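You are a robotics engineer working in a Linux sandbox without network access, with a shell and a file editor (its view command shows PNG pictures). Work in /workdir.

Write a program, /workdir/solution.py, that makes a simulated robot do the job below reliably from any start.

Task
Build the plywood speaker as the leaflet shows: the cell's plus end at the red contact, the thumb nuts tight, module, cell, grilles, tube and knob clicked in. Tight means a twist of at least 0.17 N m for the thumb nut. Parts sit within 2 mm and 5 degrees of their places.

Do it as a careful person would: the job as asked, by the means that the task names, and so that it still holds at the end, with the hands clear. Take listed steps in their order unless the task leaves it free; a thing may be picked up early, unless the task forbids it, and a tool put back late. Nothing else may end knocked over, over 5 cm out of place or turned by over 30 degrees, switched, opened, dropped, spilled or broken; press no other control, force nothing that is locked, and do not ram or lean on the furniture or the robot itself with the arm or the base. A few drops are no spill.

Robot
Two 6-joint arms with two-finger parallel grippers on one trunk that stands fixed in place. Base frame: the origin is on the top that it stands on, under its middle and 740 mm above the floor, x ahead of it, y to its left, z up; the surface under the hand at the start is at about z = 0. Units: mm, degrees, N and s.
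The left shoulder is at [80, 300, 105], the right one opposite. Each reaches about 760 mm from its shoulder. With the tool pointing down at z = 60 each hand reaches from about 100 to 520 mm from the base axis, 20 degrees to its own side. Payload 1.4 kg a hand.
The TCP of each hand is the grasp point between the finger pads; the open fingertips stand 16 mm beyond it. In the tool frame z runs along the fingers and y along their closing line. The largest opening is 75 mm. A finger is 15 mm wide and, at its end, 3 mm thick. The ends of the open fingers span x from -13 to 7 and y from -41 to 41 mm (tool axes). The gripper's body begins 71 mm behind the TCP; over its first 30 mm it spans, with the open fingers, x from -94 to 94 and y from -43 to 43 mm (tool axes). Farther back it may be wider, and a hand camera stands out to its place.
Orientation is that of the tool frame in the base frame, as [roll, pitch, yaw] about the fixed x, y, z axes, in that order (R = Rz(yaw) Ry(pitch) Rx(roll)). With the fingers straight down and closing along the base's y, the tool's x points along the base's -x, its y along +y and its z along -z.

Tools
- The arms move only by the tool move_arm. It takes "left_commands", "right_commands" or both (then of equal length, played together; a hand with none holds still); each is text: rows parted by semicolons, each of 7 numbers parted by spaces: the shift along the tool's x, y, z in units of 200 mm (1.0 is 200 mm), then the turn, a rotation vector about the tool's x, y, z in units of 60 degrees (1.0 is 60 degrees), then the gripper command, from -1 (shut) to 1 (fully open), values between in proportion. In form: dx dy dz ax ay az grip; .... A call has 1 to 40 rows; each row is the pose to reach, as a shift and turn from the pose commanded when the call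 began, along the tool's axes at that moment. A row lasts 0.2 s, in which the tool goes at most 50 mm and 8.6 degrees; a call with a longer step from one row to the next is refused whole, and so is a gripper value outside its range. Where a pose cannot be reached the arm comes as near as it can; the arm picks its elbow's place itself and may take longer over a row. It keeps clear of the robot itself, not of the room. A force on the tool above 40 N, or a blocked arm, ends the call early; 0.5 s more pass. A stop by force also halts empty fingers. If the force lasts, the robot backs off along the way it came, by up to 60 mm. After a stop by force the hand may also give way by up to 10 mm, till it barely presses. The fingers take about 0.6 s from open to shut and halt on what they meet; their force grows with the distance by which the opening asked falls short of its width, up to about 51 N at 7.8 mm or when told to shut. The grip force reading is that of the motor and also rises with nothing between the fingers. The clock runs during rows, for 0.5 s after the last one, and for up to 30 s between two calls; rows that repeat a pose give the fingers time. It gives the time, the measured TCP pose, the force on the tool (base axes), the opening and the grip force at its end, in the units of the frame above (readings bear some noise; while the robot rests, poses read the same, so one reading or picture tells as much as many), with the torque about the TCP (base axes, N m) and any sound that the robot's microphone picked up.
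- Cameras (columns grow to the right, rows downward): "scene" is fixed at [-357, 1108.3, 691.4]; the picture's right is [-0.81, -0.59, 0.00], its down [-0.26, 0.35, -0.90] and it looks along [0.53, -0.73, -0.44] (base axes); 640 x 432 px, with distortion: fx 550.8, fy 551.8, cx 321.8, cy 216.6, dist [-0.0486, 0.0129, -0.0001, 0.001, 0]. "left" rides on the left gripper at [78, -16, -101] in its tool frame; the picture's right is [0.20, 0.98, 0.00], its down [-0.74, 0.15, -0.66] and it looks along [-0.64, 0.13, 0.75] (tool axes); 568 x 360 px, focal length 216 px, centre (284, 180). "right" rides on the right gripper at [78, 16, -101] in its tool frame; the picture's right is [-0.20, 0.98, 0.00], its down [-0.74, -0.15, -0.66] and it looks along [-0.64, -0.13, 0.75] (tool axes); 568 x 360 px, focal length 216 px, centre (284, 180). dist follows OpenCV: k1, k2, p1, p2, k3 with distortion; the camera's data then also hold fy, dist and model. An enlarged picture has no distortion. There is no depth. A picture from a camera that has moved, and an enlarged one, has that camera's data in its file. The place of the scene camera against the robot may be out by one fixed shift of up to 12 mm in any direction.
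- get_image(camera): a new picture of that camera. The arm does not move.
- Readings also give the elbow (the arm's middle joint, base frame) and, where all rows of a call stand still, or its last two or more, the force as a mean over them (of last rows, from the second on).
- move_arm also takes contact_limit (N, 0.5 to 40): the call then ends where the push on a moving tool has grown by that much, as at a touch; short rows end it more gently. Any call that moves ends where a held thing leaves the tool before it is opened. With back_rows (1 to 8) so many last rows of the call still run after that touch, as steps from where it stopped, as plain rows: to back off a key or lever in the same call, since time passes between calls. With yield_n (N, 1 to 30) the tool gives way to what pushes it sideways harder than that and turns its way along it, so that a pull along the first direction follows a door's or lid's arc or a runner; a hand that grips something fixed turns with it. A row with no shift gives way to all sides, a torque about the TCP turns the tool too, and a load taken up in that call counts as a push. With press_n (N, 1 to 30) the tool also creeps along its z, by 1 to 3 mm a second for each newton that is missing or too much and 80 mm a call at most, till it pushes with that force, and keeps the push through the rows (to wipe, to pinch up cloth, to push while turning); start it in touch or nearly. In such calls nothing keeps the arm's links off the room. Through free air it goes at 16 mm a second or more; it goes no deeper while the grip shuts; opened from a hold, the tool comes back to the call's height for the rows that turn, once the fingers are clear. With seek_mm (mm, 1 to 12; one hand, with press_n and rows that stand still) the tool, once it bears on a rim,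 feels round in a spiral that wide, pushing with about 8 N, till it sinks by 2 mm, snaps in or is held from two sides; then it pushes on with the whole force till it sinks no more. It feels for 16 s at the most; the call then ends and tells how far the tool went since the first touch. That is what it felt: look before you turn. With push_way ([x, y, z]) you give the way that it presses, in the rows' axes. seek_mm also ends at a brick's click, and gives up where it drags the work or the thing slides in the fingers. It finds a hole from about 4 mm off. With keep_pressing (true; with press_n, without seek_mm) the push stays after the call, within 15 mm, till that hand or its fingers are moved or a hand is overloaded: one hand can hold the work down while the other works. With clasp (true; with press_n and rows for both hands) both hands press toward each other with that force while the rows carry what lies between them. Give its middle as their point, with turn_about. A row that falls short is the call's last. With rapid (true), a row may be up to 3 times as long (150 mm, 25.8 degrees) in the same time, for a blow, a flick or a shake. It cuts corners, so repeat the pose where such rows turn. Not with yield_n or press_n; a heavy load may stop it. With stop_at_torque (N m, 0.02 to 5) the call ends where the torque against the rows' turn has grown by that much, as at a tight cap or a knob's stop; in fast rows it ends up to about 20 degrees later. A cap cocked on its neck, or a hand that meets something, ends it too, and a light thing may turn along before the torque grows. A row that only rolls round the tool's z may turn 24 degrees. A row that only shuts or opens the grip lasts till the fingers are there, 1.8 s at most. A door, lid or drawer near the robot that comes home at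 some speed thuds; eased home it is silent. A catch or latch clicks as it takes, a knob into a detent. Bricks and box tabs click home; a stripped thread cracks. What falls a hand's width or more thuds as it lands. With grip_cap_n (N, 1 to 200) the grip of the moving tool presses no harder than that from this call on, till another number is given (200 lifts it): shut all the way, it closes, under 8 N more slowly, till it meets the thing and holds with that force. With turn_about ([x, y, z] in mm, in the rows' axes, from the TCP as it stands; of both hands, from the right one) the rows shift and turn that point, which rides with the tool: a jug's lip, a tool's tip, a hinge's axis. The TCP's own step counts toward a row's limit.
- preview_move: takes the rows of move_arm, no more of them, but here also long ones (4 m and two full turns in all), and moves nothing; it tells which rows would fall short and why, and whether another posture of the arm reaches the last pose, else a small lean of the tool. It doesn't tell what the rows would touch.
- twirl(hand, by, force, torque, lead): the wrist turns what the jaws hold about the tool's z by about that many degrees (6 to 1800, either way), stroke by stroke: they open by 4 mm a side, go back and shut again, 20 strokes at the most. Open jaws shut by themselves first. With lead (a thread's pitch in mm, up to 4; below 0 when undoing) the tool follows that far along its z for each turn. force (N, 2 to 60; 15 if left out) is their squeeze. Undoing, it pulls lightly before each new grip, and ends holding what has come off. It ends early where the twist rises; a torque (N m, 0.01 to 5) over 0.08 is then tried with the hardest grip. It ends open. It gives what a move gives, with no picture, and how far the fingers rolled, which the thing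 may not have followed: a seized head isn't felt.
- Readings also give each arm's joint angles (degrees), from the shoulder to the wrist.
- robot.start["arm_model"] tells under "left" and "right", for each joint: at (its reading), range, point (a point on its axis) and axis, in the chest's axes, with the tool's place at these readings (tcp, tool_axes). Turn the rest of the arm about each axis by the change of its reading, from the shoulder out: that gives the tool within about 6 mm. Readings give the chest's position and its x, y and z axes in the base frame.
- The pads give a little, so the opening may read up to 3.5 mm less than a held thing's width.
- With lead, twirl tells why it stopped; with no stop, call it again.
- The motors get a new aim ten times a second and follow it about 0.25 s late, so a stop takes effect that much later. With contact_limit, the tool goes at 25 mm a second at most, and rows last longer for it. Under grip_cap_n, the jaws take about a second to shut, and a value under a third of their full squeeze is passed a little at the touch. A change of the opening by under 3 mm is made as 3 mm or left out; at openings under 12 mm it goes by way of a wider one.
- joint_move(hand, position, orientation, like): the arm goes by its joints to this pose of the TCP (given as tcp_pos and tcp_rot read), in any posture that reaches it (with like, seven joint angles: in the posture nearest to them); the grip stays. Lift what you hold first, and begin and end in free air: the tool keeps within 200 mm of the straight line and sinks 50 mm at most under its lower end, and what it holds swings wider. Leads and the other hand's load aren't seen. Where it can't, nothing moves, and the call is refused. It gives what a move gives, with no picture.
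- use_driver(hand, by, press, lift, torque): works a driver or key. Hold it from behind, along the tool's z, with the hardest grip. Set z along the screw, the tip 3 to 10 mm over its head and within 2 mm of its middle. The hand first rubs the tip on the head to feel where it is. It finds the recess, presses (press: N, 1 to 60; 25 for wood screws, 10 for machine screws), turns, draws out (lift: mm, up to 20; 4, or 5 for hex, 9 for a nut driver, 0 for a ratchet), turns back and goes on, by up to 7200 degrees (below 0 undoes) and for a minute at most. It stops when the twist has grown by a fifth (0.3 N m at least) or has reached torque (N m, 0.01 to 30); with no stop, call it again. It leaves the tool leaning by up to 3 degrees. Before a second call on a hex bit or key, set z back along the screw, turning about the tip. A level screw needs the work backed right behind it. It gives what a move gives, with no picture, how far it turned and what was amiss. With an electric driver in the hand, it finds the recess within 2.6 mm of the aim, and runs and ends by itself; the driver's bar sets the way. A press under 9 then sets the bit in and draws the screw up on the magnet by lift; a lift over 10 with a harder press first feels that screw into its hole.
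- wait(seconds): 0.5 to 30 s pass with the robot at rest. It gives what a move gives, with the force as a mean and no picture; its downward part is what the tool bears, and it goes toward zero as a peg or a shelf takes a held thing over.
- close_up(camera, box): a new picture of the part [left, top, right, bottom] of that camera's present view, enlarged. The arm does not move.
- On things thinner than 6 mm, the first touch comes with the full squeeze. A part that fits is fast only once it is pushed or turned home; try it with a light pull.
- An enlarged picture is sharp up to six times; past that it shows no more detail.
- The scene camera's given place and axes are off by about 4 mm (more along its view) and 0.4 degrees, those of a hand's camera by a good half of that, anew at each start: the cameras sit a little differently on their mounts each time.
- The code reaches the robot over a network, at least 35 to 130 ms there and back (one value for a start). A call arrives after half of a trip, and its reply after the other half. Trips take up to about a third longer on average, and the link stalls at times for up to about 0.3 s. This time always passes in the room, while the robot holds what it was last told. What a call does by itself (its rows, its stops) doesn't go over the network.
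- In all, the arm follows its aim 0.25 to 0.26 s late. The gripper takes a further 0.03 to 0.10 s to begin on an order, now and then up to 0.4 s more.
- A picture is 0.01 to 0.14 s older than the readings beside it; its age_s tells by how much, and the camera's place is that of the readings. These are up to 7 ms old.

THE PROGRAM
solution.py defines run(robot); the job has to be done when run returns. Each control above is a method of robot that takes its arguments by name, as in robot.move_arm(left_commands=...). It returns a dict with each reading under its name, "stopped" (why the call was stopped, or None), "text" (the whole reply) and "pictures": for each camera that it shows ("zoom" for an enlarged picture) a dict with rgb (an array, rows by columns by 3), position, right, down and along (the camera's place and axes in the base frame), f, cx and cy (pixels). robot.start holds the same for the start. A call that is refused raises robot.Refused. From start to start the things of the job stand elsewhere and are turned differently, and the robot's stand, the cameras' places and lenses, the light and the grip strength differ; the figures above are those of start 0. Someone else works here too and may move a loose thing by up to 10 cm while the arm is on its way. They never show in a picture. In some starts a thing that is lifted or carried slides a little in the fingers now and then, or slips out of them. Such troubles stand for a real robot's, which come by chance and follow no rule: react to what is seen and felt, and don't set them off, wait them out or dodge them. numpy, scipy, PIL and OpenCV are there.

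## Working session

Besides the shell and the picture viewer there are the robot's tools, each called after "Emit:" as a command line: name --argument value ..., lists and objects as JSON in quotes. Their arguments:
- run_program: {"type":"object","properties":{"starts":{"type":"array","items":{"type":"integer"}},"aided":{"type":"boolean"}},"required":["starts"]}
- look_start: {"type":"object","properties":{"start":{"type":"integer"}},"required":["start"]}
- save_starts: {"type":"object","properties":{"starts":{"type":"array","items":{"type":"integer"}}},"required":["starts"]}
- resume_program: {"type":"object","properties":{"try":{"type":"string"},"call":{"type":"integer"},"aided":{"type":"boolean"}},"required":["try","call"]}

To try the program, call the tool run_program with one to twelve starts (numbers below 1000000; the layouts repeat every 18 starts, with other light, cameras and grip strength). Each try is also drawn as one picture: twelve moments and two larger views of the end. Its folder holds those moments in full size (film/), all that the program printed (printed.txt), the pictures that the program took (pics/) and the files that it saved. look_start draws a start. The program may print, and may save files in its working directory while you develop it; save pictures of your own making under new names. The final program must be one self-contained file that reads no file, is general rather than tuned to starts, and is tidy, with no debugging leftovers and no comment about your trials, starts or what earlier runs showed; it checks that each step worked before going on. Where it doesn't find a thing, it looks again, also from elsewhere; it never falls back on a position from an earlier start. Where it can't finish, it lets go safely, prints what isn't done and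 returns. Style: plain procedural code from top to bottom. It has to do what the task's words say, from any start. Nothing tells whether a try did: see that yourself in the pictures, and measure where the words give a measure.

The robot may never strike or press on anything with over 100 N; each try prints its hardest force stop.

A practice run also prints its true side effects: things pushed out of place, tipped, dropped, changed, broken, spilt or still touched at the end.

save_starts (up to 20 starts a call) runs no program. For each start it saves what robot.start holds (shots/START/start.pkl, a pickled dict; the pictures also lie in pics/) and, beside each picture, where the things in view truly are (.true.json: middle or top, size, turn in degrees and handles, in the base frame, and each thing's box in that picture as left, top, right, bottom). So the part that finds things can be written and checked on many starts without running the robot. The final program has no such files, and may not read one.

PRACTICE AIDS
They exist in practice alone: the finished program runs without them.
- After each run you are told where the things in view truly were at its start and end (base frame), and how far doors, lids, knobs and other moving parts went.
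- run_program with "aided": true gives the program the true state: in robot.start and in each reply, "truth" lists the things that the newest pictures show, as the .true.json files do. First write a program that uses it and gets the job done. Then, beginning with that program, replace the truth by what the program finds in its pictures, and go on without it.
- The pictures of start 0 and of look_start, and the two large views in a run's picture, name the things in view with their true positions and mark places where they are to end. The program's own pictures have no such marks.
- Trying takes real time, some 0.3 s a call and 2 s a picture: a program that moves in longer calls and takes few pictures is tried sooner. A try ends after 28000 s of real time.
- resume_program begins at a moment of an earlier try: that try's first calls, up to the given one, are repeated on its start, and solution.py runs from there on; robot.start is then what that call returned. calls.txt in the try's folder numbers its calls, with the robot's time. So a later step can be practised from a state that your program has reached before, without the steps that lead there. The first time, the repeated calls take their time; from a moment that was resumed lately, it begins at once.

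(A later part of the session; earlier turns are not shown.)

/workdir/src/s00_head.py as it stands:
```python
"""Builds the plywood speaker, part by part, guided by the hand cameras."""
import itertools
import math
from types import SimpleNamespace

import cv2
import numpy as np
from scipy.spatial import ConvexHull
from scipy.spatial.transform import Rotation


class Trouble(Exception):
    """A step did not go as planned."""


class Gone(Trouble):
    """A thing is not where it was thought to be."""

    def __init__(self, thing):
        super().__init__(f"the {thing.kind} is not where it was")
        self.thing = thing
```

```bash
cd /workdir; wc -l src/*.py; ls runs | tail -12
```

```text
    21 src/s00_head.py
    70 src/s10_geom.py
   108 src/s20_arm.py
   240 src/s30_fit.py
    94 src/s35_filter.py
   150 src/s40_shapes.py
   134 src/s45_colours.py
   250 src/s50_move.py
   242 src/s60_see.py
   170 src/s65_survey.py
   151 src/s70_plan.py
   227 src/s75_handle.py
    80 src/s78_search.py
   212 src/s80_fit_in.py
   142 src/s85_nuts.py
   153 src/s90_run.py
  2444 total
039_start26
039_start30
039_start32
039_start33
040_start19
040_start21
040_start24
040_start25
040_start26
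040_start30
040_start32
040_start33
```

```bash
cd /workdir; cat src/s40_shapes.py src/s45_colours.py
```

```text
# ---------------------------------------------------------------- the parts' shapes

def cabinet_shape(closed):
    """Origin in the middle of the rim; +x points to the red contact, +y to the cell's side."""
    s = new_shape()
    add_rectangle(s, -135, 135, -52, 52, 0, 3)
    add_rectangle(s, -135, 135, -52, 52, -52, 8)
    for a, b in CORNERS:
        add_line(s, (135 * a, 52 * b, -52), (135 * a, 52 * b, 0), 4)
        add_round(s, 5 * closed, 2.45, 13, 2.45, 123 * a, 40 * b)
    if closed:
        add_box(s, (-135, 135), (-52, 52), (-52, 5), edges=False)
        add_round(s, 5, 3, 16.5, 3, 0, -24, 1)
        add_panel_face(s, 5)
        return s
    add_box(s, (-135, 135), (-52, 52), (-52, -45.8), edges=False)
    add_box(s, (-12.8, 12.8), (-16, -10), (-45.7, -22.3), edges=False)
    add_rectangle(s, -12.8, 12.8, -16, -10, -22.3, 2)
    for a in (-1, 1):
        add_box(s, (-135, 135), (46 * a, 52 * a), (-52, 0), edges=False)
        add_box(s, (129 * a, 135 * a), (-52, 52), (-52, 0), edges=False)
        for z, step in ((0, 3), (-45.7, 8)):
            add_line(s, (-116, 46 * a, z), (116, 46 * a, z), step)
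            add_line(s, (129 * a, -33, z), (129 * a, 33, z), step)
        add_box(s, (34.4 * a, 36.5 * a), (12, 32), (-45.7, -26), edges=False)
        add_rectangle(s, 34.4 * a, 36.5 * a, 12, 32, -26, 2)
        for y in (12, 32):
            add_line(s, (35.4 * a, y, -45.7), (35.4 * a, y, -26), 3)
        add_circle(s, 19 * a, -34, -22, 3.5)
    for a, b in CORNERS:
        add_box(s, (117 * a, 129 * a), (34 * b, 46 * b), (-45.7, -0.2), edges=False)
        for end in ((117 * a, 46 * b, -0.2), (129 * a, 34 * b, -0.2), (117 * a, 34 * b, -45.7)):
            add_line(s, (117 * a, 34 * b, -0.2), end, 3)
        add_box(s, (38 * a, 50 * a), (41.6 * b, 46 * b), (-45.7, -1.2), edges=False)
        for x0, x1 in ((37.5, 39.7), (48.3, 50.5)):
            add_rectangle(s, x0 * a, x1 * a, 41.4 * b, 46 * b, -1, 2)
    return s


def add_panel_face(s, z):
    for a in (-1, 1):
        add_line(s, (-131, 52 * a, z), (131, 52 * a, z))
        add_line(s, (135 * a, -48, z), (135 * a, 48, z))
        add_circle(s, 84 * a, 0, z, 22.4)
    add_circle(s, 0, 22, z, 11.3)
    add_circle(s, 0, -24, z, 4.1, 1.5)


def panel_shape():
    s = new_shape()
    add_box(s, (-135, 135), (-52, 52), (-5, 0), edges=False)
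    add_panel_face(s, 0)
    add_rectangle(s, -135, 135, -52, 52, -5, 5)
    for a, b in CORNERS:
        add_circle(s, 123 * a, 40 * b, 0, 2.75, 1.2)
    return s


def turned_shape(outline, circles, step):
    """A round part from its outline and its circles, both as (z, radius), with the origin in its top."""
    s = new_shape()
    for upper, lower in zip(outline, outline[1:]):
        if upper[0] != lower[0]:
            add_round(s, *lower, *upper, step=step)
    for z, radius in circles:
        add_circle(s, 0, 0, z, radius, step)
    return s


def module_shape():
    """Origin in the top of the circuit board, under the shaft."""
    s = new_shape()
    add_box(s, (-24, 24), (-16, 16), (-1.6, 0), edges=False)
    for a in (-1, 1):
        add_line(s, (-22, 16 * a, 0), (22, 16 * a, 0), 1)
        add_line(s, (24 * a, -14, 0), (24 * a, 14, 0), 1)
        add_circle(s, 19 * a, -10, 0, 1.9, 0.8)
    add_box(s, (-6.4, 6.4), (-6.4, 6.4), (0, 12), step=1.5)
    add_round(s, 12, 3, 37, 3, step=1.5)
    add_box(s, (-21.7, -10.7), (4.4, 14.3), (0, 8.8), step=2)
    for x, y, radius, z in ((13.8, 8.9, 3.3, 12.1), (19, 0, 2.7, 8.5)):
        add_round(s, 0, radius, z, radius, x, y)
        add_circle(s, x, y, z, radius, 1.2)
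    return s


def partition_shape():
    s = new_shape()
    add_box(s, (-1.93, 1.93), (-45.2, 45.2), (-45.7, 0), step=2)
    return s


def board_shape():
    """The project board with its fixed holders; origin in the middle of the mat, x away from the robot."""
    s = new_shape()
    add_box(s, (-160, 160), (-360, 360), (-11, -1), edges=False)
    add_rectangle(s, -156, 156, -356, 356, 0, 5)
    add_rectangle(s, -159.7, 159.7, -359.3, 359.3, -1, 7)
    for y in (200, 260):
        add_box(s, (-50, 50), (y - 6.4, y + 6.4), (0, 11), step=4)
    for y in (200, 285):
        add_round(s, 0, 21, 7.4, 21, 108, y, 3)
        add_circle(s, 108, y, 7.4, 21, 3)
        add_circle(s, 108, y, 7.4, 16.6, 3)
    for y in (275, 315):
        for xs, height in (((-121, -99), 2), ((-121.5, -119), 11), ((-101, -98.5), 11)):
            add_box(s, xs, (y - 1.5, y + 1.5), (0, height), edges=False)
    for x, y in ((-115, -200), (-115, -255), (-60, -200), (-60, -255)):
        add_round(s, 0, 2.2, 5, 1.5, x, y, outline=False)
    add_box(s, (-126, -94), (181, 229), (0, 8), edges=False)
    add_box(s, (-4.3, 24.3), (-219.3, -190.7), (0, 9.4), step=4)
    return s


def fingers_shape(gap):
    """The fingers, and the rail that they run on, in the tool's frame."""
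    s = new_shape()
    for side in (-1, 1):
        inner, outer, back = (np.array(line) * [1, side, 1] + [0, side * gap / 2, 0] for line in FINGER_LINES)
        for line in (inner, outer, back):
            add_line(s, line[0], line[1], 1.5)
            add_line(s, line[1], line[2], 2)
        add_line(s, inner[0], outer[0], 0.6)
        add_line(s, inner[0], back[0], 1.5)
        add_solid(s, [line[k] for line in (inner, outer, back) for k in (0, 1)])
        add_solid(s, [line[k] for line in (inner, outer, back) for k in (1, 2)] + [back[2] + [-49, 0, -23]])
    add_box(s, (-98, 14), (-62, 62), (-90, -48), edges=False)
    return s


CORNERS = ((-1, -1), (-1, 1), (1, -1), (1, 1))
FINGER_LINES = (((7, 0, 16), (7, 0.27, 0), (7.7, 3.16, -50)),
                ((7, 2.87, 16), (7, 7.66, -11.1), (7.7, 20.8, -44)),
                ((-4.5, 0, 16), (-22.9, 0.27, -6), (-49, 3.16, -27)))
SHAPES = {
    "board": board_shape(),
    "cabinet": cabinet_shape(False),
    "speaker": cabinet_shape(True),
    "panel": panel_shape(),
    "module": module_shape(),
    "partition": partition_shape(),
    "cell": turned_shape([(30.5, 9.1), (-32.3, 9.1)], [(30.5, 9.1), (17, 9.1), (-32.3, 9.1)], 1.0),
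    "nut": turned_shape([(0, 10.3), (-0.8, 11), (-9.3, 11), (-10, 6), (-15, 6)], [(0, 10.3), (0, 2.75), (-9.3, 11)], 1.0),
    "driver": turned_shape([(0, 26), (-6, 26), (-6, 21), (-22, 16), (-34, 16)],
                           [(0, 26), (-6, 26), (0, 22.3), (0, 18.5), (-34, 16)], 2.0),
    "grille": turned_shape([(0, 29.5), (-10, 29.5)],
                           [(0, 29.5), (0, 29.45), (-10, 29.5), (0, 26.6), (0, 22.4), (0, 15.2), (0, 9.6)], 2.0),
    "tube": turned_shape([(0, 15), (-7, 15), (-7, 11.2), (-30, 11.2)], [(0, 15), (-7, 15), (0, 9.5)], 1.0),
    "knob": turned_shape([(0, 9.5), (-1.5, 11), (-16.5, 11)], [(0, 9.5), (-1.5, 11), (-16.5, 11)], 1.0),
}
# ---------------------------------------------------------------- the parts' colours and ways of lying

def paint(kind, colour, points, normals=(0, 0, 1)):
    points = np.array(points, float)
    SHAPES[kind]["patches"].append((colour, points, np.broadcast_to(normals, points.shape)))


def paint_ring(kind, colour, z, radius, count, slope=90):
    """A ring of colour whose faces look up by slope."""
    ways = np.array([rz(a)[:, 0] for a in np.arange(count) * 360 / count])
    normals = ways * math.cos(math.radians(slope)) + [0, 0, math.sin(math.radians(slope))]
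    paint(kind, colour, ways * radius + [0, 0, z], normals)


def frame_points(half_x, half_y, z, step):
    along_x = [(x, side * half_y, z) for x in np.linspace(-half_x, half_x, int(2 * half_x / step) + 1) for side in (-1, 1)]
    return along_x + [(side * half_x, y, z) for y in np.linspace(-half_y, half_y, int(2 * half_y / step) + 1) for side in (-1, 1)]


def paint_parts():
    paint("board", "mat", frame_points(146, 346, 0, 30))
    paint("board", "not mat", frame_points(174, 374, -11, 30))
    paint("cabinet", "wood", frame_points(131, 48, 0, 16) + [(x, y, -20) for x in (-100, -70, 70, 100) for y in (-20, 20)])
    for z, facing in ((0, -1), (-60, 1)):
        beside = np.array(frame_points(147, 64, z, 24))
        paint("cabinet", "not wood", beside, np.trunc(beside / [147, 64, 99]) * facing + [0, 0, 0.25])
    paint("speaker", "teal", frame_points(112, 46, 5, 16))
    paint("panel", "teal", frame_points(130, 47, 0, 18) + [(x, y, 0) for x in (-50, -25, 25, 50) for y in (-25, 0, 25)])
    paint("panel", "not teal", frame_points(145, 62, 0, 28) + [(x, y, 0) for x in (-90, -78, 78, 90) for y in (-6, 6)])
    for side in (-1, 1):
        paint("partition", "wood", [(2 * side, y, z) for y in (-41, -20, 0, 20, 41) for z in (-5, -19, -33)], (side, 0, 0))
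    paint("partition", "wood", [(0, y, 0) for y in (-42, -20, 0, 20, 42)])
    paint("module", "green", [(4.6 * a, 4.6 * b, 12) for a, b in CORNERS] * 3)
    paint("module", "blue", [(-21, -4, 0), (-13, -13, 0), (-12, -2, 0), (0, -13, 0), (12, -13, 0), (12, -6, 0),
                             (22, -14, 0), (-22, -14, 0), (22, 13, 0), (0, 14, 0), (-6, 13, 0), (6, 13, 0)])
    paint("module", "dark", [(-16.2 + 3 * a, 9.3 + 3 * b, 8) for a, b in CORNERS])
    for z in (-29, -18, -7, 4, 13):
        paint_ring("cell", "purple", z, 8, 8, 0)
    for z in (21, 25, 28):
        paint_ring("cell", "not purple", z, 8, 8, 0)
    paint_ring("nut", "gold", 0, 7.5, 10)
    paint_ring("nut", "gold", -5, 10, 10, 0)
    paint_ring("nut", "gold", -10, 8.5, 10, -90)
    paint_ring("driver", "dark", 0, 23.5, 12)
    paint_ring("driver", "gold", -2, 12.5, 12)
    paint_ring("driver", "dark", -3, 25.5, 12, 0)
    paint_ring("driver", "dark", -12, 19, 12, -20)
    paint_ring("driver", "dark", -6, 23.5, 12, -90)
    paint_ring("driver", "not dark", -34, 8, 8, -90)
    paint_ring("grille", "dark", 0, 27.5, 16)
    paint_ring("grille", "not dark", -10, 38, 16)
    paint_ring("grille", "dark", 0, 2, 3)
    paint_ring("grille", "dark", -5, 29, 16, 0)
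    paint_ring("grille", "dark", -10, 28, 16, -90)
    paint_ring("tube", "red", 0, 12.5, 12)
    paint_ring("tube", "red", -3.5, 14.5, 10, 0)
    paint_ring("tube", "red", -16, 11, 10, 0)
    paint_ring("knob", "steel", 0, 6.5, 8)
    paint_ring("knob", "steel", 0, 2, 3)


paint_parts()

# For each kind: how many there are, the turn about its z after which it looks the same (0: any), and the
# ways in which it rests, as a tilt about its y axis and the height of its origin over the ground.
KINDS = {
    "board": (1, 360, [(0, 11)]),
    "panel": (1, 360, [(0, 15)]),
    "cabinet": (1, 360, [(0, 60)]),
    "module": (1, 360, [(0, 10)]),
    "cell": (1, 0, [(90, 10)]),
    "tube": (1, 0, [(0, 30)]),
    "nut": (4, 0, [(0, 15)]),
    "partition": (2, 180, [(0, 45.7)]),
    "driver": (2, 0, [(0, 34), (69, 26)]),
    "grille": (2, 0, [(0, 10), (19, 8)]),
    "knob": (1, 0, [(0, 16.5)]),
}
FALLEN = {"module": [(0, 2)], "tube": [(81, 16), (180, 0)], "nut": [(90, 10.8), (180, 0)], "partition": [(90, 2)],
          "driver": [(180, 0)], "grille": [(180, 0)], "knob": [(90, 11), (180, 0)], "panel": [(0, 5)]}
ROUND = [kind for kind in KINDS if KINDS[kind][1] == 0]


def rests_of(kind):
    return KINDS[kind][2] + FALLEN.get(kind, [])


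def white_balance(pic):
    """Channel gains that put neutral half way between the bluish mat and the beige table."""
    logs = np.log(cv2.GaussianBlur(pic["rgb"].astype(np.float32), (0, 0), 2)[:200].reshape(-1, 3) + 4)
    tints = logs - logs.mean(1, keepdims=True)
    plain = (np.abs(tints).max(1) < 0.2) & (logs.mean(1) > np.percentile(logs.mean(1), 45))
    tints = tints[plain][np.argsort(tints[plain, 2] - tints[plain, 0])]
    share = len(tints) // 5
    return np.exp(-(np.median(tints[:share], axis=0) + np.median(tints[-share:], axis=0)) / 2)


def colour_map(pic, colour):
    """How well each pixel matches the colour, from 0 to 1."""
    if colour.startswith("not "):
        return 1 - colour_map(pic, colour[4:])
    if "colours" not in pic:
        raw = cv2.GaussianBlur(pic["rgb"].astype(np.float32), (0, 0), 1.2)
        rgb = raw * pic["balance"].astype(np.float32) + 3
        hue, strength, value = cv2.split(cv2.cvtColor(rgb, cv2.COLOR_RGB2HSV))
        light = rgb.mean(2)
        level = np.percentile(light, 80)
        plain = (strength < 0.3) & (light > 0.5 * level)
        coolness = np.log(rgb[..., 2] / rgb[..., 0])

        def around(values, angle):
            size = (int(angle * pic["f"]),) * 2
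            return cv2.blur(values * plain, size) / (cv2.blur(plain.astype(np.float32), size) + 1e-3)

        def ramp(x, start, end):
            return np.clip((x - start) / (end - start), 0, 1)

        def hues(low, high, least):
            return ramp(np.abs(wrap(hue - (low + high) / 2)), (high - low) / 2 + 8, (high - low) / 2) * ramp(strength, least - 0.1, least)

        bright = ramp(light / (around(light, 0.214) + 1.0), 1.08, 1.2)
        warm = ramp(around(coolness, 0.4) - coolness, 0.045, 0.08) * ramp(light / level, 0.35, 0.5)
        glare = np.maximum(bright, ramp(raw.max(2), 235, 250))
        maps = {
            "teal": hues(162, 195, 0.35), "wood": hues(20, 42, 0.33), "red": hues(-12, 10, 0.5),
            "purple": hues(255, 295, 0.3), "green": hues(100, 165, 0.25),
            "gold": np.maximum(hues(35, 62, 0.58), glare * np.maximum(hues(44, 66, 0.22), 0.7 * ramp(raw.max(2), 235, 250))),
            "blue": np.maximum(0.5 * (hues(205, 245, 0.35) + hues(205, 245, 0.16)), 0.8 * glare),
            "dark": ramp(value / level, 0.6, 0.45) * ramp(strength, 0.5, 0.4),
            "steel": np.maximum(bright, warm) * ramp(strength, 0.3, 0.2), "plain": plain,
            "mat": ramp(coolness, -0.03, 0.03) * ramp(strength, 0.35, 0.25),
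        }
        pic["colours"] = {name: (match * np.float32(255)).astype(np.uint8) for name, match in maps.items()}
    return pic["colours"][colour] / np.float32(255)
```

```bash
cd /workdir; cat src/s00_head.py | tail -12; grep -n "^def \|^[A-Z_]* = " src/s10_geom.py src/s20_arm.py src/s30_fit.py src/s35_filter.py | cut -d: -f3-; cat src/s50_move.py
```

```text
class Trouble(Exception):
    """A step did not go as planned."""


class Gone(Trouble):
    """A thing is not where it was thought to be."""

    def __init__(self, thing):
        super().__init__(f"the {thing.kind} is not where it was")
        self.thing = thing
DOWN = np.diag([-1.0, 1.0, -1.0])
def rx(deg):
def ry(deg):
def rz(deg):
def pose(R=None, p=(0, 0, 0)):
def shift(x=0.0, y=0.0, z=0.0):
def apply(T, points):
def from_vector(v):
def to_vector(T):
def wrap(deg, period=360.0):
def heading(v):
def angle_between(a, b):
def turn_onto(a, b):
def tool(p, yaw=0.0, tilt=0.0, roll=0.0):
SIDE = {"left": 1, "right": -1}
OTHER = {"left": "right", "right": "left"}
LOWEST = np.array([-148, -88, 2, -88, 2, -118])
HIGHEST = np.array([173, 118, 175, 88, 178, 118])
WRIST_TO_TCP = np.array([44.0, 0.0, 166.2])
STIFFNESS = np.array([80, 80, 80, 10, 10, 10]) * 1000 * (np.pi / 180) ** 2
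BACKLASH = np.array([0.18, 0.1, 0.1, 0.1, 0.1, 0.1])
DRAG = np.array([[0.35, 1.0, 0.6, 0.6, 0.7, 0.75], [0.35, 1.0, 1.1, 0.5, 0.7, 0.7]])
ERROR_MEAN = np.r_[0, 0.2, 0, 0.3, -1, 0, np.zeros(6), 0.7, 0.6, 0.8, 1.6, -1.4,
ERROR_SIGMA = np.r_[0.8, 0.9, 0.9, 1.2, 1.2, 2.5, 3, 3, 3.5, 0.7, 0.7, 0.7, np.full(5, 0.8),
def shoulder(hand):
def forward(hand, q):
def inverse(hand, T):
def room(q):
def jacobian(hand, q):
def joint_errors(q, play, errors):
def foot_error(hand, errors):
def true_tool(arm, q=None, errors=None):
def camera_mount(arm, errors=None):
def true_camera(arm, errors=None):
def joints_for(arm, T):
def read_pose(reading, hand):
def picture_pose(pic):
def new_shape():
def add_samples(shape, points, tangents):
def add_line(shape, a, b, step=3.0):
def add_rectangle(shape, x0, x1, y0, y1, z, step=3.0):
def add_circle(shape, x, y, z, radius, step=2.0):
def add_solid(shape, corners):
def add_box(shape, xs, ys, zs, edges=True, step=3.0):
def add_round(shape, z0, r0, z1, r1, x=0.0, y=0.0, step=2.0, outline=True):
def hidden(solids, eye, points, margin):
def project(pic, points):
def visible_edges(pic, shape, T, blockers=(), border=4):
def linearise(pic, T, points, tangents):
def tones(pic):
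def edge_distances(pic):
def edge_offsets(pic, uv, normals, reach):
def refine(pic, shape, T, guess, weight, blockers, widths=(2.5, 1.5, 1.0, 0.8)):
def search(pic, shape, guess, spread, blockers, keep=4):
def fit(pic, shape, guess, spread, blockers=(), firmness=1):
SLOTS = {"left": slice(0, 41), "right": slice(41, 82), "board": slice(82, 88), "cabinet": slice(88, 94),
FIT_FLOOR = np.diag(np.square([0.15, 0.15, 0.15, 0.06, 0.06, 0.06]))
def new_world(robot):
def call(w, control, **arguments):
def take_reading(w, reading):
def loosen(w, name, sigmas, forget=False):
def expected(w, arm, name):
def fit_noise(found):
def learn(w, arm, name, found):
# ---------------------------------------------------------------- room for the hand

PULSE_GAIN = np.array([0.42, 0.6, 0.65, 0.48, 0.38, 0.52])
PULSE_SCATTER = np.array([0.06, 0.1, 0.12, 0.11, 0.05, 0.1])


def surroundings_shape():
    """The table, the arms' feet and the camera pole."""
    s = new_shape()
    add_box(s, (-400, 1000), (-1000, 1000), (-200, 0), edges=False)
    add_round(s, 0, 55, 500, 45)
    for hand in SIDE:
        add_round(s, 0, 40, 140, 40, *shoulder(hand)[:2])
    return s


def beside_board_shape():
    """Space kept free round the board, for the leaflet that leans behind it and for what lies at its ends."""
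    s = new_shape()
    add_solid(s, [(x, y, z) for x, z in ((192, -11), (360, 250), (400, -11)) for y in (-230, 200)])
    heap = np.array([(10, 366), (-55, 366), (-150, 410), (-215, 480), (-215, 660), (75, 660), (75, 440)])
    add_solid(s, [(*(size * (point - [-50, 540]) + [-50, 540]), z) for point in heap for size, z in ((1, -11), (1, 25), (0.7, 100))])
    add_box(s, (-120, 185), (-660, -378), (-11, 28), edges=False)
    return s


def unseen_shape():
    s = new_shape()
    add_box(s, (100, 700), (-700, 700), (0, 100), edges=False)
    return s


SURROUNDINGS, BESIDE_BOARD, UNSEEN = surroundings_shape(), beside_board_shape(), unseen_shape()


def obstacles(w, without=()):
    """The convex solids that stand about, as bounds and planes in the base frame."""
    placed = [(SURROUNDINGS, np.eye(4))]
    placed += [(BESIDE_BOARD, w.marks["board"].pose)] if w.surveyed else [(UNSEEN, np.eye(4))]
    placed += [(SHAPES[thing.kind], pose_of(w, thing)) for thing in w.things
               if thing.frame not in SIDE and not any(thing is other for other in without)]
    solids = []
    for shape, T in placed:
        for planes, corners in zip(shape["solids"], shape["corners"]):
            corners = apply(T, corners)
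            solids.append((corners.min(0), corners.max(0), planes @ inv(T)))
    return solids


def hand_points(gap):
    """Points all over the gripper and its camera, in the tool's frame."""
    points = []
    for z in (16, 13, 10, 6, 2, -3, -8, -14, -20, -27, -35, -44):
        back = np.interp(-z, [-16, 6, 27, 45], [-4.5, -22.9, -49, -66])
        thick = np.interp(-z, [-16, 11.1, 44], [2.9, 7.7, 20.8])
        for part in np.linspace(0, 1, int((7 - back) / 7) + 2):
            outside = thick + part * (min(thick, 5) - thick)
            points += [(7 + part * (back - 7), side * (gap / 2 + y), z) for side in (-1, 1) for y in (0, outside)]
    points += [(x, y, -52) for x in np.linspace(-98, 14, 9) for y in np.linspace(-62, 62, 9)]
    points += [(x, y, z) for x in (-92, 14) for y in (-62, 0, 62) for z in (-75, -100)]
    points += [(x, y, z) for x in (-76, -12) for y in (-25, 25) for z in (-130, -170, -200)]
    points += [(x, y, z) for x in (45, 80, 106) for y in (-30, 0, 30) for z in (-94, -125)]
    return np.array(points, float)


def clearances(solids, poses, points, cap=25.0, doubt=0.04):
    """For each tool pose, how far the points stay from the solids, less an allowance for their lever."""
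    placed = (points @ poses[:, :3, :3].transpose(0, 2, 1) + poses[:, None, :3, 3]).reshape(-1, 3)
    gaps = np.full(len(placed), cap + 10.0)
    low, high = placed.min(0) - cap, placed.max(0) + cap
    for first, last, planes in solids:
        if (first < high).all() and (last > low).all():
            near = np.flatnonzero(placed[:, 2] < last[2] + cap)
            near = near[((placed[near, :2] > first[:2] - cap) & (placed[near, :2] < last[:2] + cap)).all(1)]
            gaps[near] = np.minimum(gaps[near], (placed[near] @ planes[:, :3].T + planes[:, 3]).max(1, initial=-99))
    allowance = doubt * np.maximum(norm(points, axis=1) - 25, 0)
    return np.minimum((gaps.reshape(len(poses), -1) - allowance).min(1), cap)


def carried_points(arm):
    points = hand_points(arm.gap)
    if arm.held is None:
        return points
    shape = SHAPES[arm.held.kind]
    return np.vstack([points, apply(arm.held.pose, np.vstack([shape["points"][::3]] + shape["corners"]))])


# ---------------------------------------------------------------- moving

def send(w, hand, aims, **options):
    """Play joint aims as rows of move_arm. Returns the reason of a stop, or None."""
    arm, steps, stride = w.arms[hand], [], 3 if options.get("rapid") else 1
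    for before, aim in zip([arm.aim] + aims, aims):
        move = to_vector(inv(forward(hand, before)) @ forward(hand, aim))
        n = int(max(norm(move[:3]) / 46, norm(move[3:]) / 8.2) / stride) + 1
        steps += [np.clip(before + (aim - before) * (k + 1) / n, LOWEST + 0.3, HIGHEST - 0.3) for k in range(n)]
    while steps:
        rows, start, turn = [], inv(forward(hand, arm.aim)), np.zeros(3)
        while steps and len(rows) < 40 and norm(turn) < 240:
            arm.aim = steps.pop(0)
            move = to_vector(start @ forward(hand, arm.aim))
            turn = move[3:] * (1 - 360 / norm(move[3:])) if norm(move[3:] - turn) > 180 else move[3:]
            rows.append(np.r_[move[:3] / 200, turn / 60, arm.grip])
        text = "; ".join(" ".join(f"{value:.6f}" for value in row) for row in rows)
        reading = take_reading(w, call(w, "move_arm", **{hand + "_commands": text}, **options))
        if reading["stopped"] or "out of reach" in reading["text"]:
            arm.aim, arm.sure = arm.q, False
            return reading["stopped"] or "the arm cannot get there"
    return None


def at_rest(arm, q):
    """The aim at which the joints have no urge to leave q."""
    return q + (arm.drag[0] - arm.drag[1]) / 2


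def resync(w, hand):
    """After a stop the commanded pose is not known: command it anew, in free air."""
    arm = w.arms[hand]
    arm.aim = np.clip(at_rest(arm, arm.q), LOWEST + 0.3, HIGHEST - 0.3)
    T = forward(hand, arm.aim)
    angles = Rotation.from_matrix(T[:3, :3]).as_euler("xyz", degrees=True)
    take_reading(w, call(w, "joint_move", hand=hand, position=T[:3, 3].tolist(), orientation=angles.tolist(),
                         like=np.insert(arm.q, 2, 0).tolist()))
    arm.sure = True


def eased(n):
    """So many shares of a way that starts and ends softly."""
    speeds = np.minimum(np.minimum(np.arange(n) + 0.6, n - 0.7 - np.arange(n)), 1.8)
    return np.cumsum(speeds) / speeds.sum()


def follow(w, hand, path, extra=0.0, **options):
    """Go through these joint angles, one a row, leading each joint by its friction."""
    arm, aims, trend = w.arms[hand], [], np.zeros(6)
    first, play = arm.q, arm.play
    for step, q in zip(np.diff([first] + path, axis=0), path):
        trend = np.clip(trend + step / 0.3, -1, 1)
        aims.append(at_rest(arm, q) + trend * arm.drag.mean(0) + extra)
    stopped = send(w, hand, aims + [aims[-1], aims[-1], at_rest(arm, path[-1])], **options)
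    if stopped:
        return stopped
    short = path[-1] - arm.q
    for step in np.diff([first + short] + path, axis=0):
        play = np.clip(play + step / BACKLASH, -1, 1)
    arm.play = play
    for j in np.flatnonzero((np.abs(path[-1] - path[max(len(path) - 5, 0)]) > 0.8) & arm.sure & (not options)):
        arm.drag[int(trend[j] < 0), j] += 0.3 * np.clip(short[j] * trend[j], -0.6, 0.6)
    return None


def glide(w, hand, way, pace=36.0):
    """Go softly to each of these joint angles in turn."""
    path, way = [], [np.clip(q, LOWEST + 1, HIGHEST - 1) for q in way]
    for a, b in zip([w.arms[hand].q] + way, way):
        length = norm(np.diff([forward(hand, a + (b - a) * part)[:3, 3] for part in (0, 0.5, 1)], axis=0), axis=1).sum()
        turn = max(np.abs(b - a).max(), norm(to_vector(inv(forward(hand, a)) @ forward(hand, b))[3:]))
        path += [a + (b - a) * part for part in eased(int(max(length / pace, turn / 7)) + 3)]
    stopped = follow(w, hand, path)
    if stopped:
        raise Trouble(stopped)


def straight(w, hand, T, pace=25.0):
    """Move the tool along a straight line to its true pose T."""
    arm = w.arms[hand]
    goal = joints_for(arm, T)
    if room(goal) < 0.5:
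        raise Trouble("out of reach")
    glide(w, hand, [goal], pace)


def raised(arm, q, height):
    """Joint angles with the tool so much higher: straight up while that can be, then by the shoulder."""
    lifts = np.linspace(0, height, 12)
    ways = inverse(arm.hand, np.array([shift(z=z) for z in lifts]) @ forward(arm.hand, q))
    k = int(np.cumprod(room(ways[1:]) > min(2, room(q))).sum())
    reach = norm(forward(arm.hand, ways[k])[:2, 3] - shoulder(arm.hand)[:2]) - 20
    return ways[k] - [0, math.degrees((height - lifts[k]) / max(reach, 150)), 0, 0, 0, 0]


def rise(w, hand, height, pace=25.0):
    arm = w.arms[hand]
    glide(w, hand, [raised(arm, arm.q, height)], pace)
    if not arm.sure:
        resync(w, hand)


def travel(w, hand, goal):
    """Go to these joint angles, up and over whatever stands between."""
    arm, solids = w.arms[hand], obstacles(w)
    points = carried_points(arm)
    if not arm.sure:
        resync(w, hand)
    levels = [true_tool(arm, q)[2, 3] for q in (arm.q, goal)]
    choices = []
    for level in np.arange(min(levels), max(levels) + 150, 14):
        a, b = (raised(arm, q, level - z) if level > z + 3 else q for q, z in zip((arm.q, goal), levels))
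        parts = np.linspace(0, 1, int(np.abs(b - a).max() / 2.5) + 3)
        gaps = clearances(solids, np.array([true_tool(arm, a + (b - a) * part) for part in parts]), points)
        needed = min(16, 2 + 0.25 * norm(true_tool(arm, a)[:2, 3] - true_tool(arm, b)[:2, 3]) + 0.2 * abs(a[5] - b[5]))
        choices.append((gaps.min() - needed, a, b))
        if gaps.min() >= needed:
            break
    _, a, b = max(choices, key=lambda choice: choice[0])
    way = [q for q, skip in ((a, a is arm.q), (b, b is goal), (goal, False)) if not skip]
    glide(w, hand, way, 38 if arm.held is None else 30)


def settle(w, hand, T, tolerance, point=(0, 0, 10), levers=(0.6, 0.6, 0.5)):
    """Bring a point of the tool to where it is at pose T, by short pulses on the joints that do most good.

    The levers say how many mm of error a degree about each base axis is worth."""
    arm = w.arms[hand]
    J = jacobian(hand, arm.q)
    J[:3] += np.cross(np.radians(J[3:].T), T[:3, :3] @ point).T
    J *= np.array([1, 1, 0.6, *levers])[:, None] / tolerance
    misses = []
    for _ in range(12):
        miss = J @ (joints_for(arm, T) - arm.q)
        misses.append(norm(miss))
        if misses[-1] < 1 or len(misses) > 5 and min(misses[-5:]) > 0.9 * min(misses[:-5]) and misses[-1] < 1.3 * min(misses):
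            break
        choices = []
        for used in itertools.product((False, True), repeat=6):
            want = np.linalg.solve((J * used).T @ (J * used) + 0.05 * np.eye(6), (J * used).T @ miss)
            choices.append((norm(miss - J @ want) ** 2 + 0.5 * norm(J * used * PULSE_SCATTER) ** 2, want))
        want = min(choices[1:], key=lambda choice: choice[0])[1]
        way, before = np.sign(want), arm.q
        want = want - arm.errors[PLAY] * (way - arm.play) * np.abs(way)
        if np.abs(want).max() > 1.5:
            straight(w, hand, T)
            continue
        kick = 1.5 * way * np.where(way > 0, *arm.drag) + want / PULSE_GAIN
        stopped = send(w, hand, [np.where(way, before + kick, at_rest(arm, before)), at_rest(arm, before + want)])
        if stopped:
            raise Trouble(stopped)
        for j in np.flatnonzero(way):
            short = (want[j] - arm.q[j] + before[j]) * way[j] / PULSE_GAIN[j] / 1.5
            arm.drag[int(way[j] < 0), j] += 0.5 * np.clip(short, -0.4, 0.4)
        arm.drag = np.clip(arm.drag, DRAG - 0.7, DRAG + 0.9)
    return misses[-1] < 1


def open_to(w, hand, gap, **options):
    """Set the fingers' opening, the arm holding still."""
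    arm = w.arms[hand]
    arm.grip = float(np.clip(gap / 37.5 - 1, -1, 1))
    return send(w, hand, [arm.aim] * 2, **options)
```

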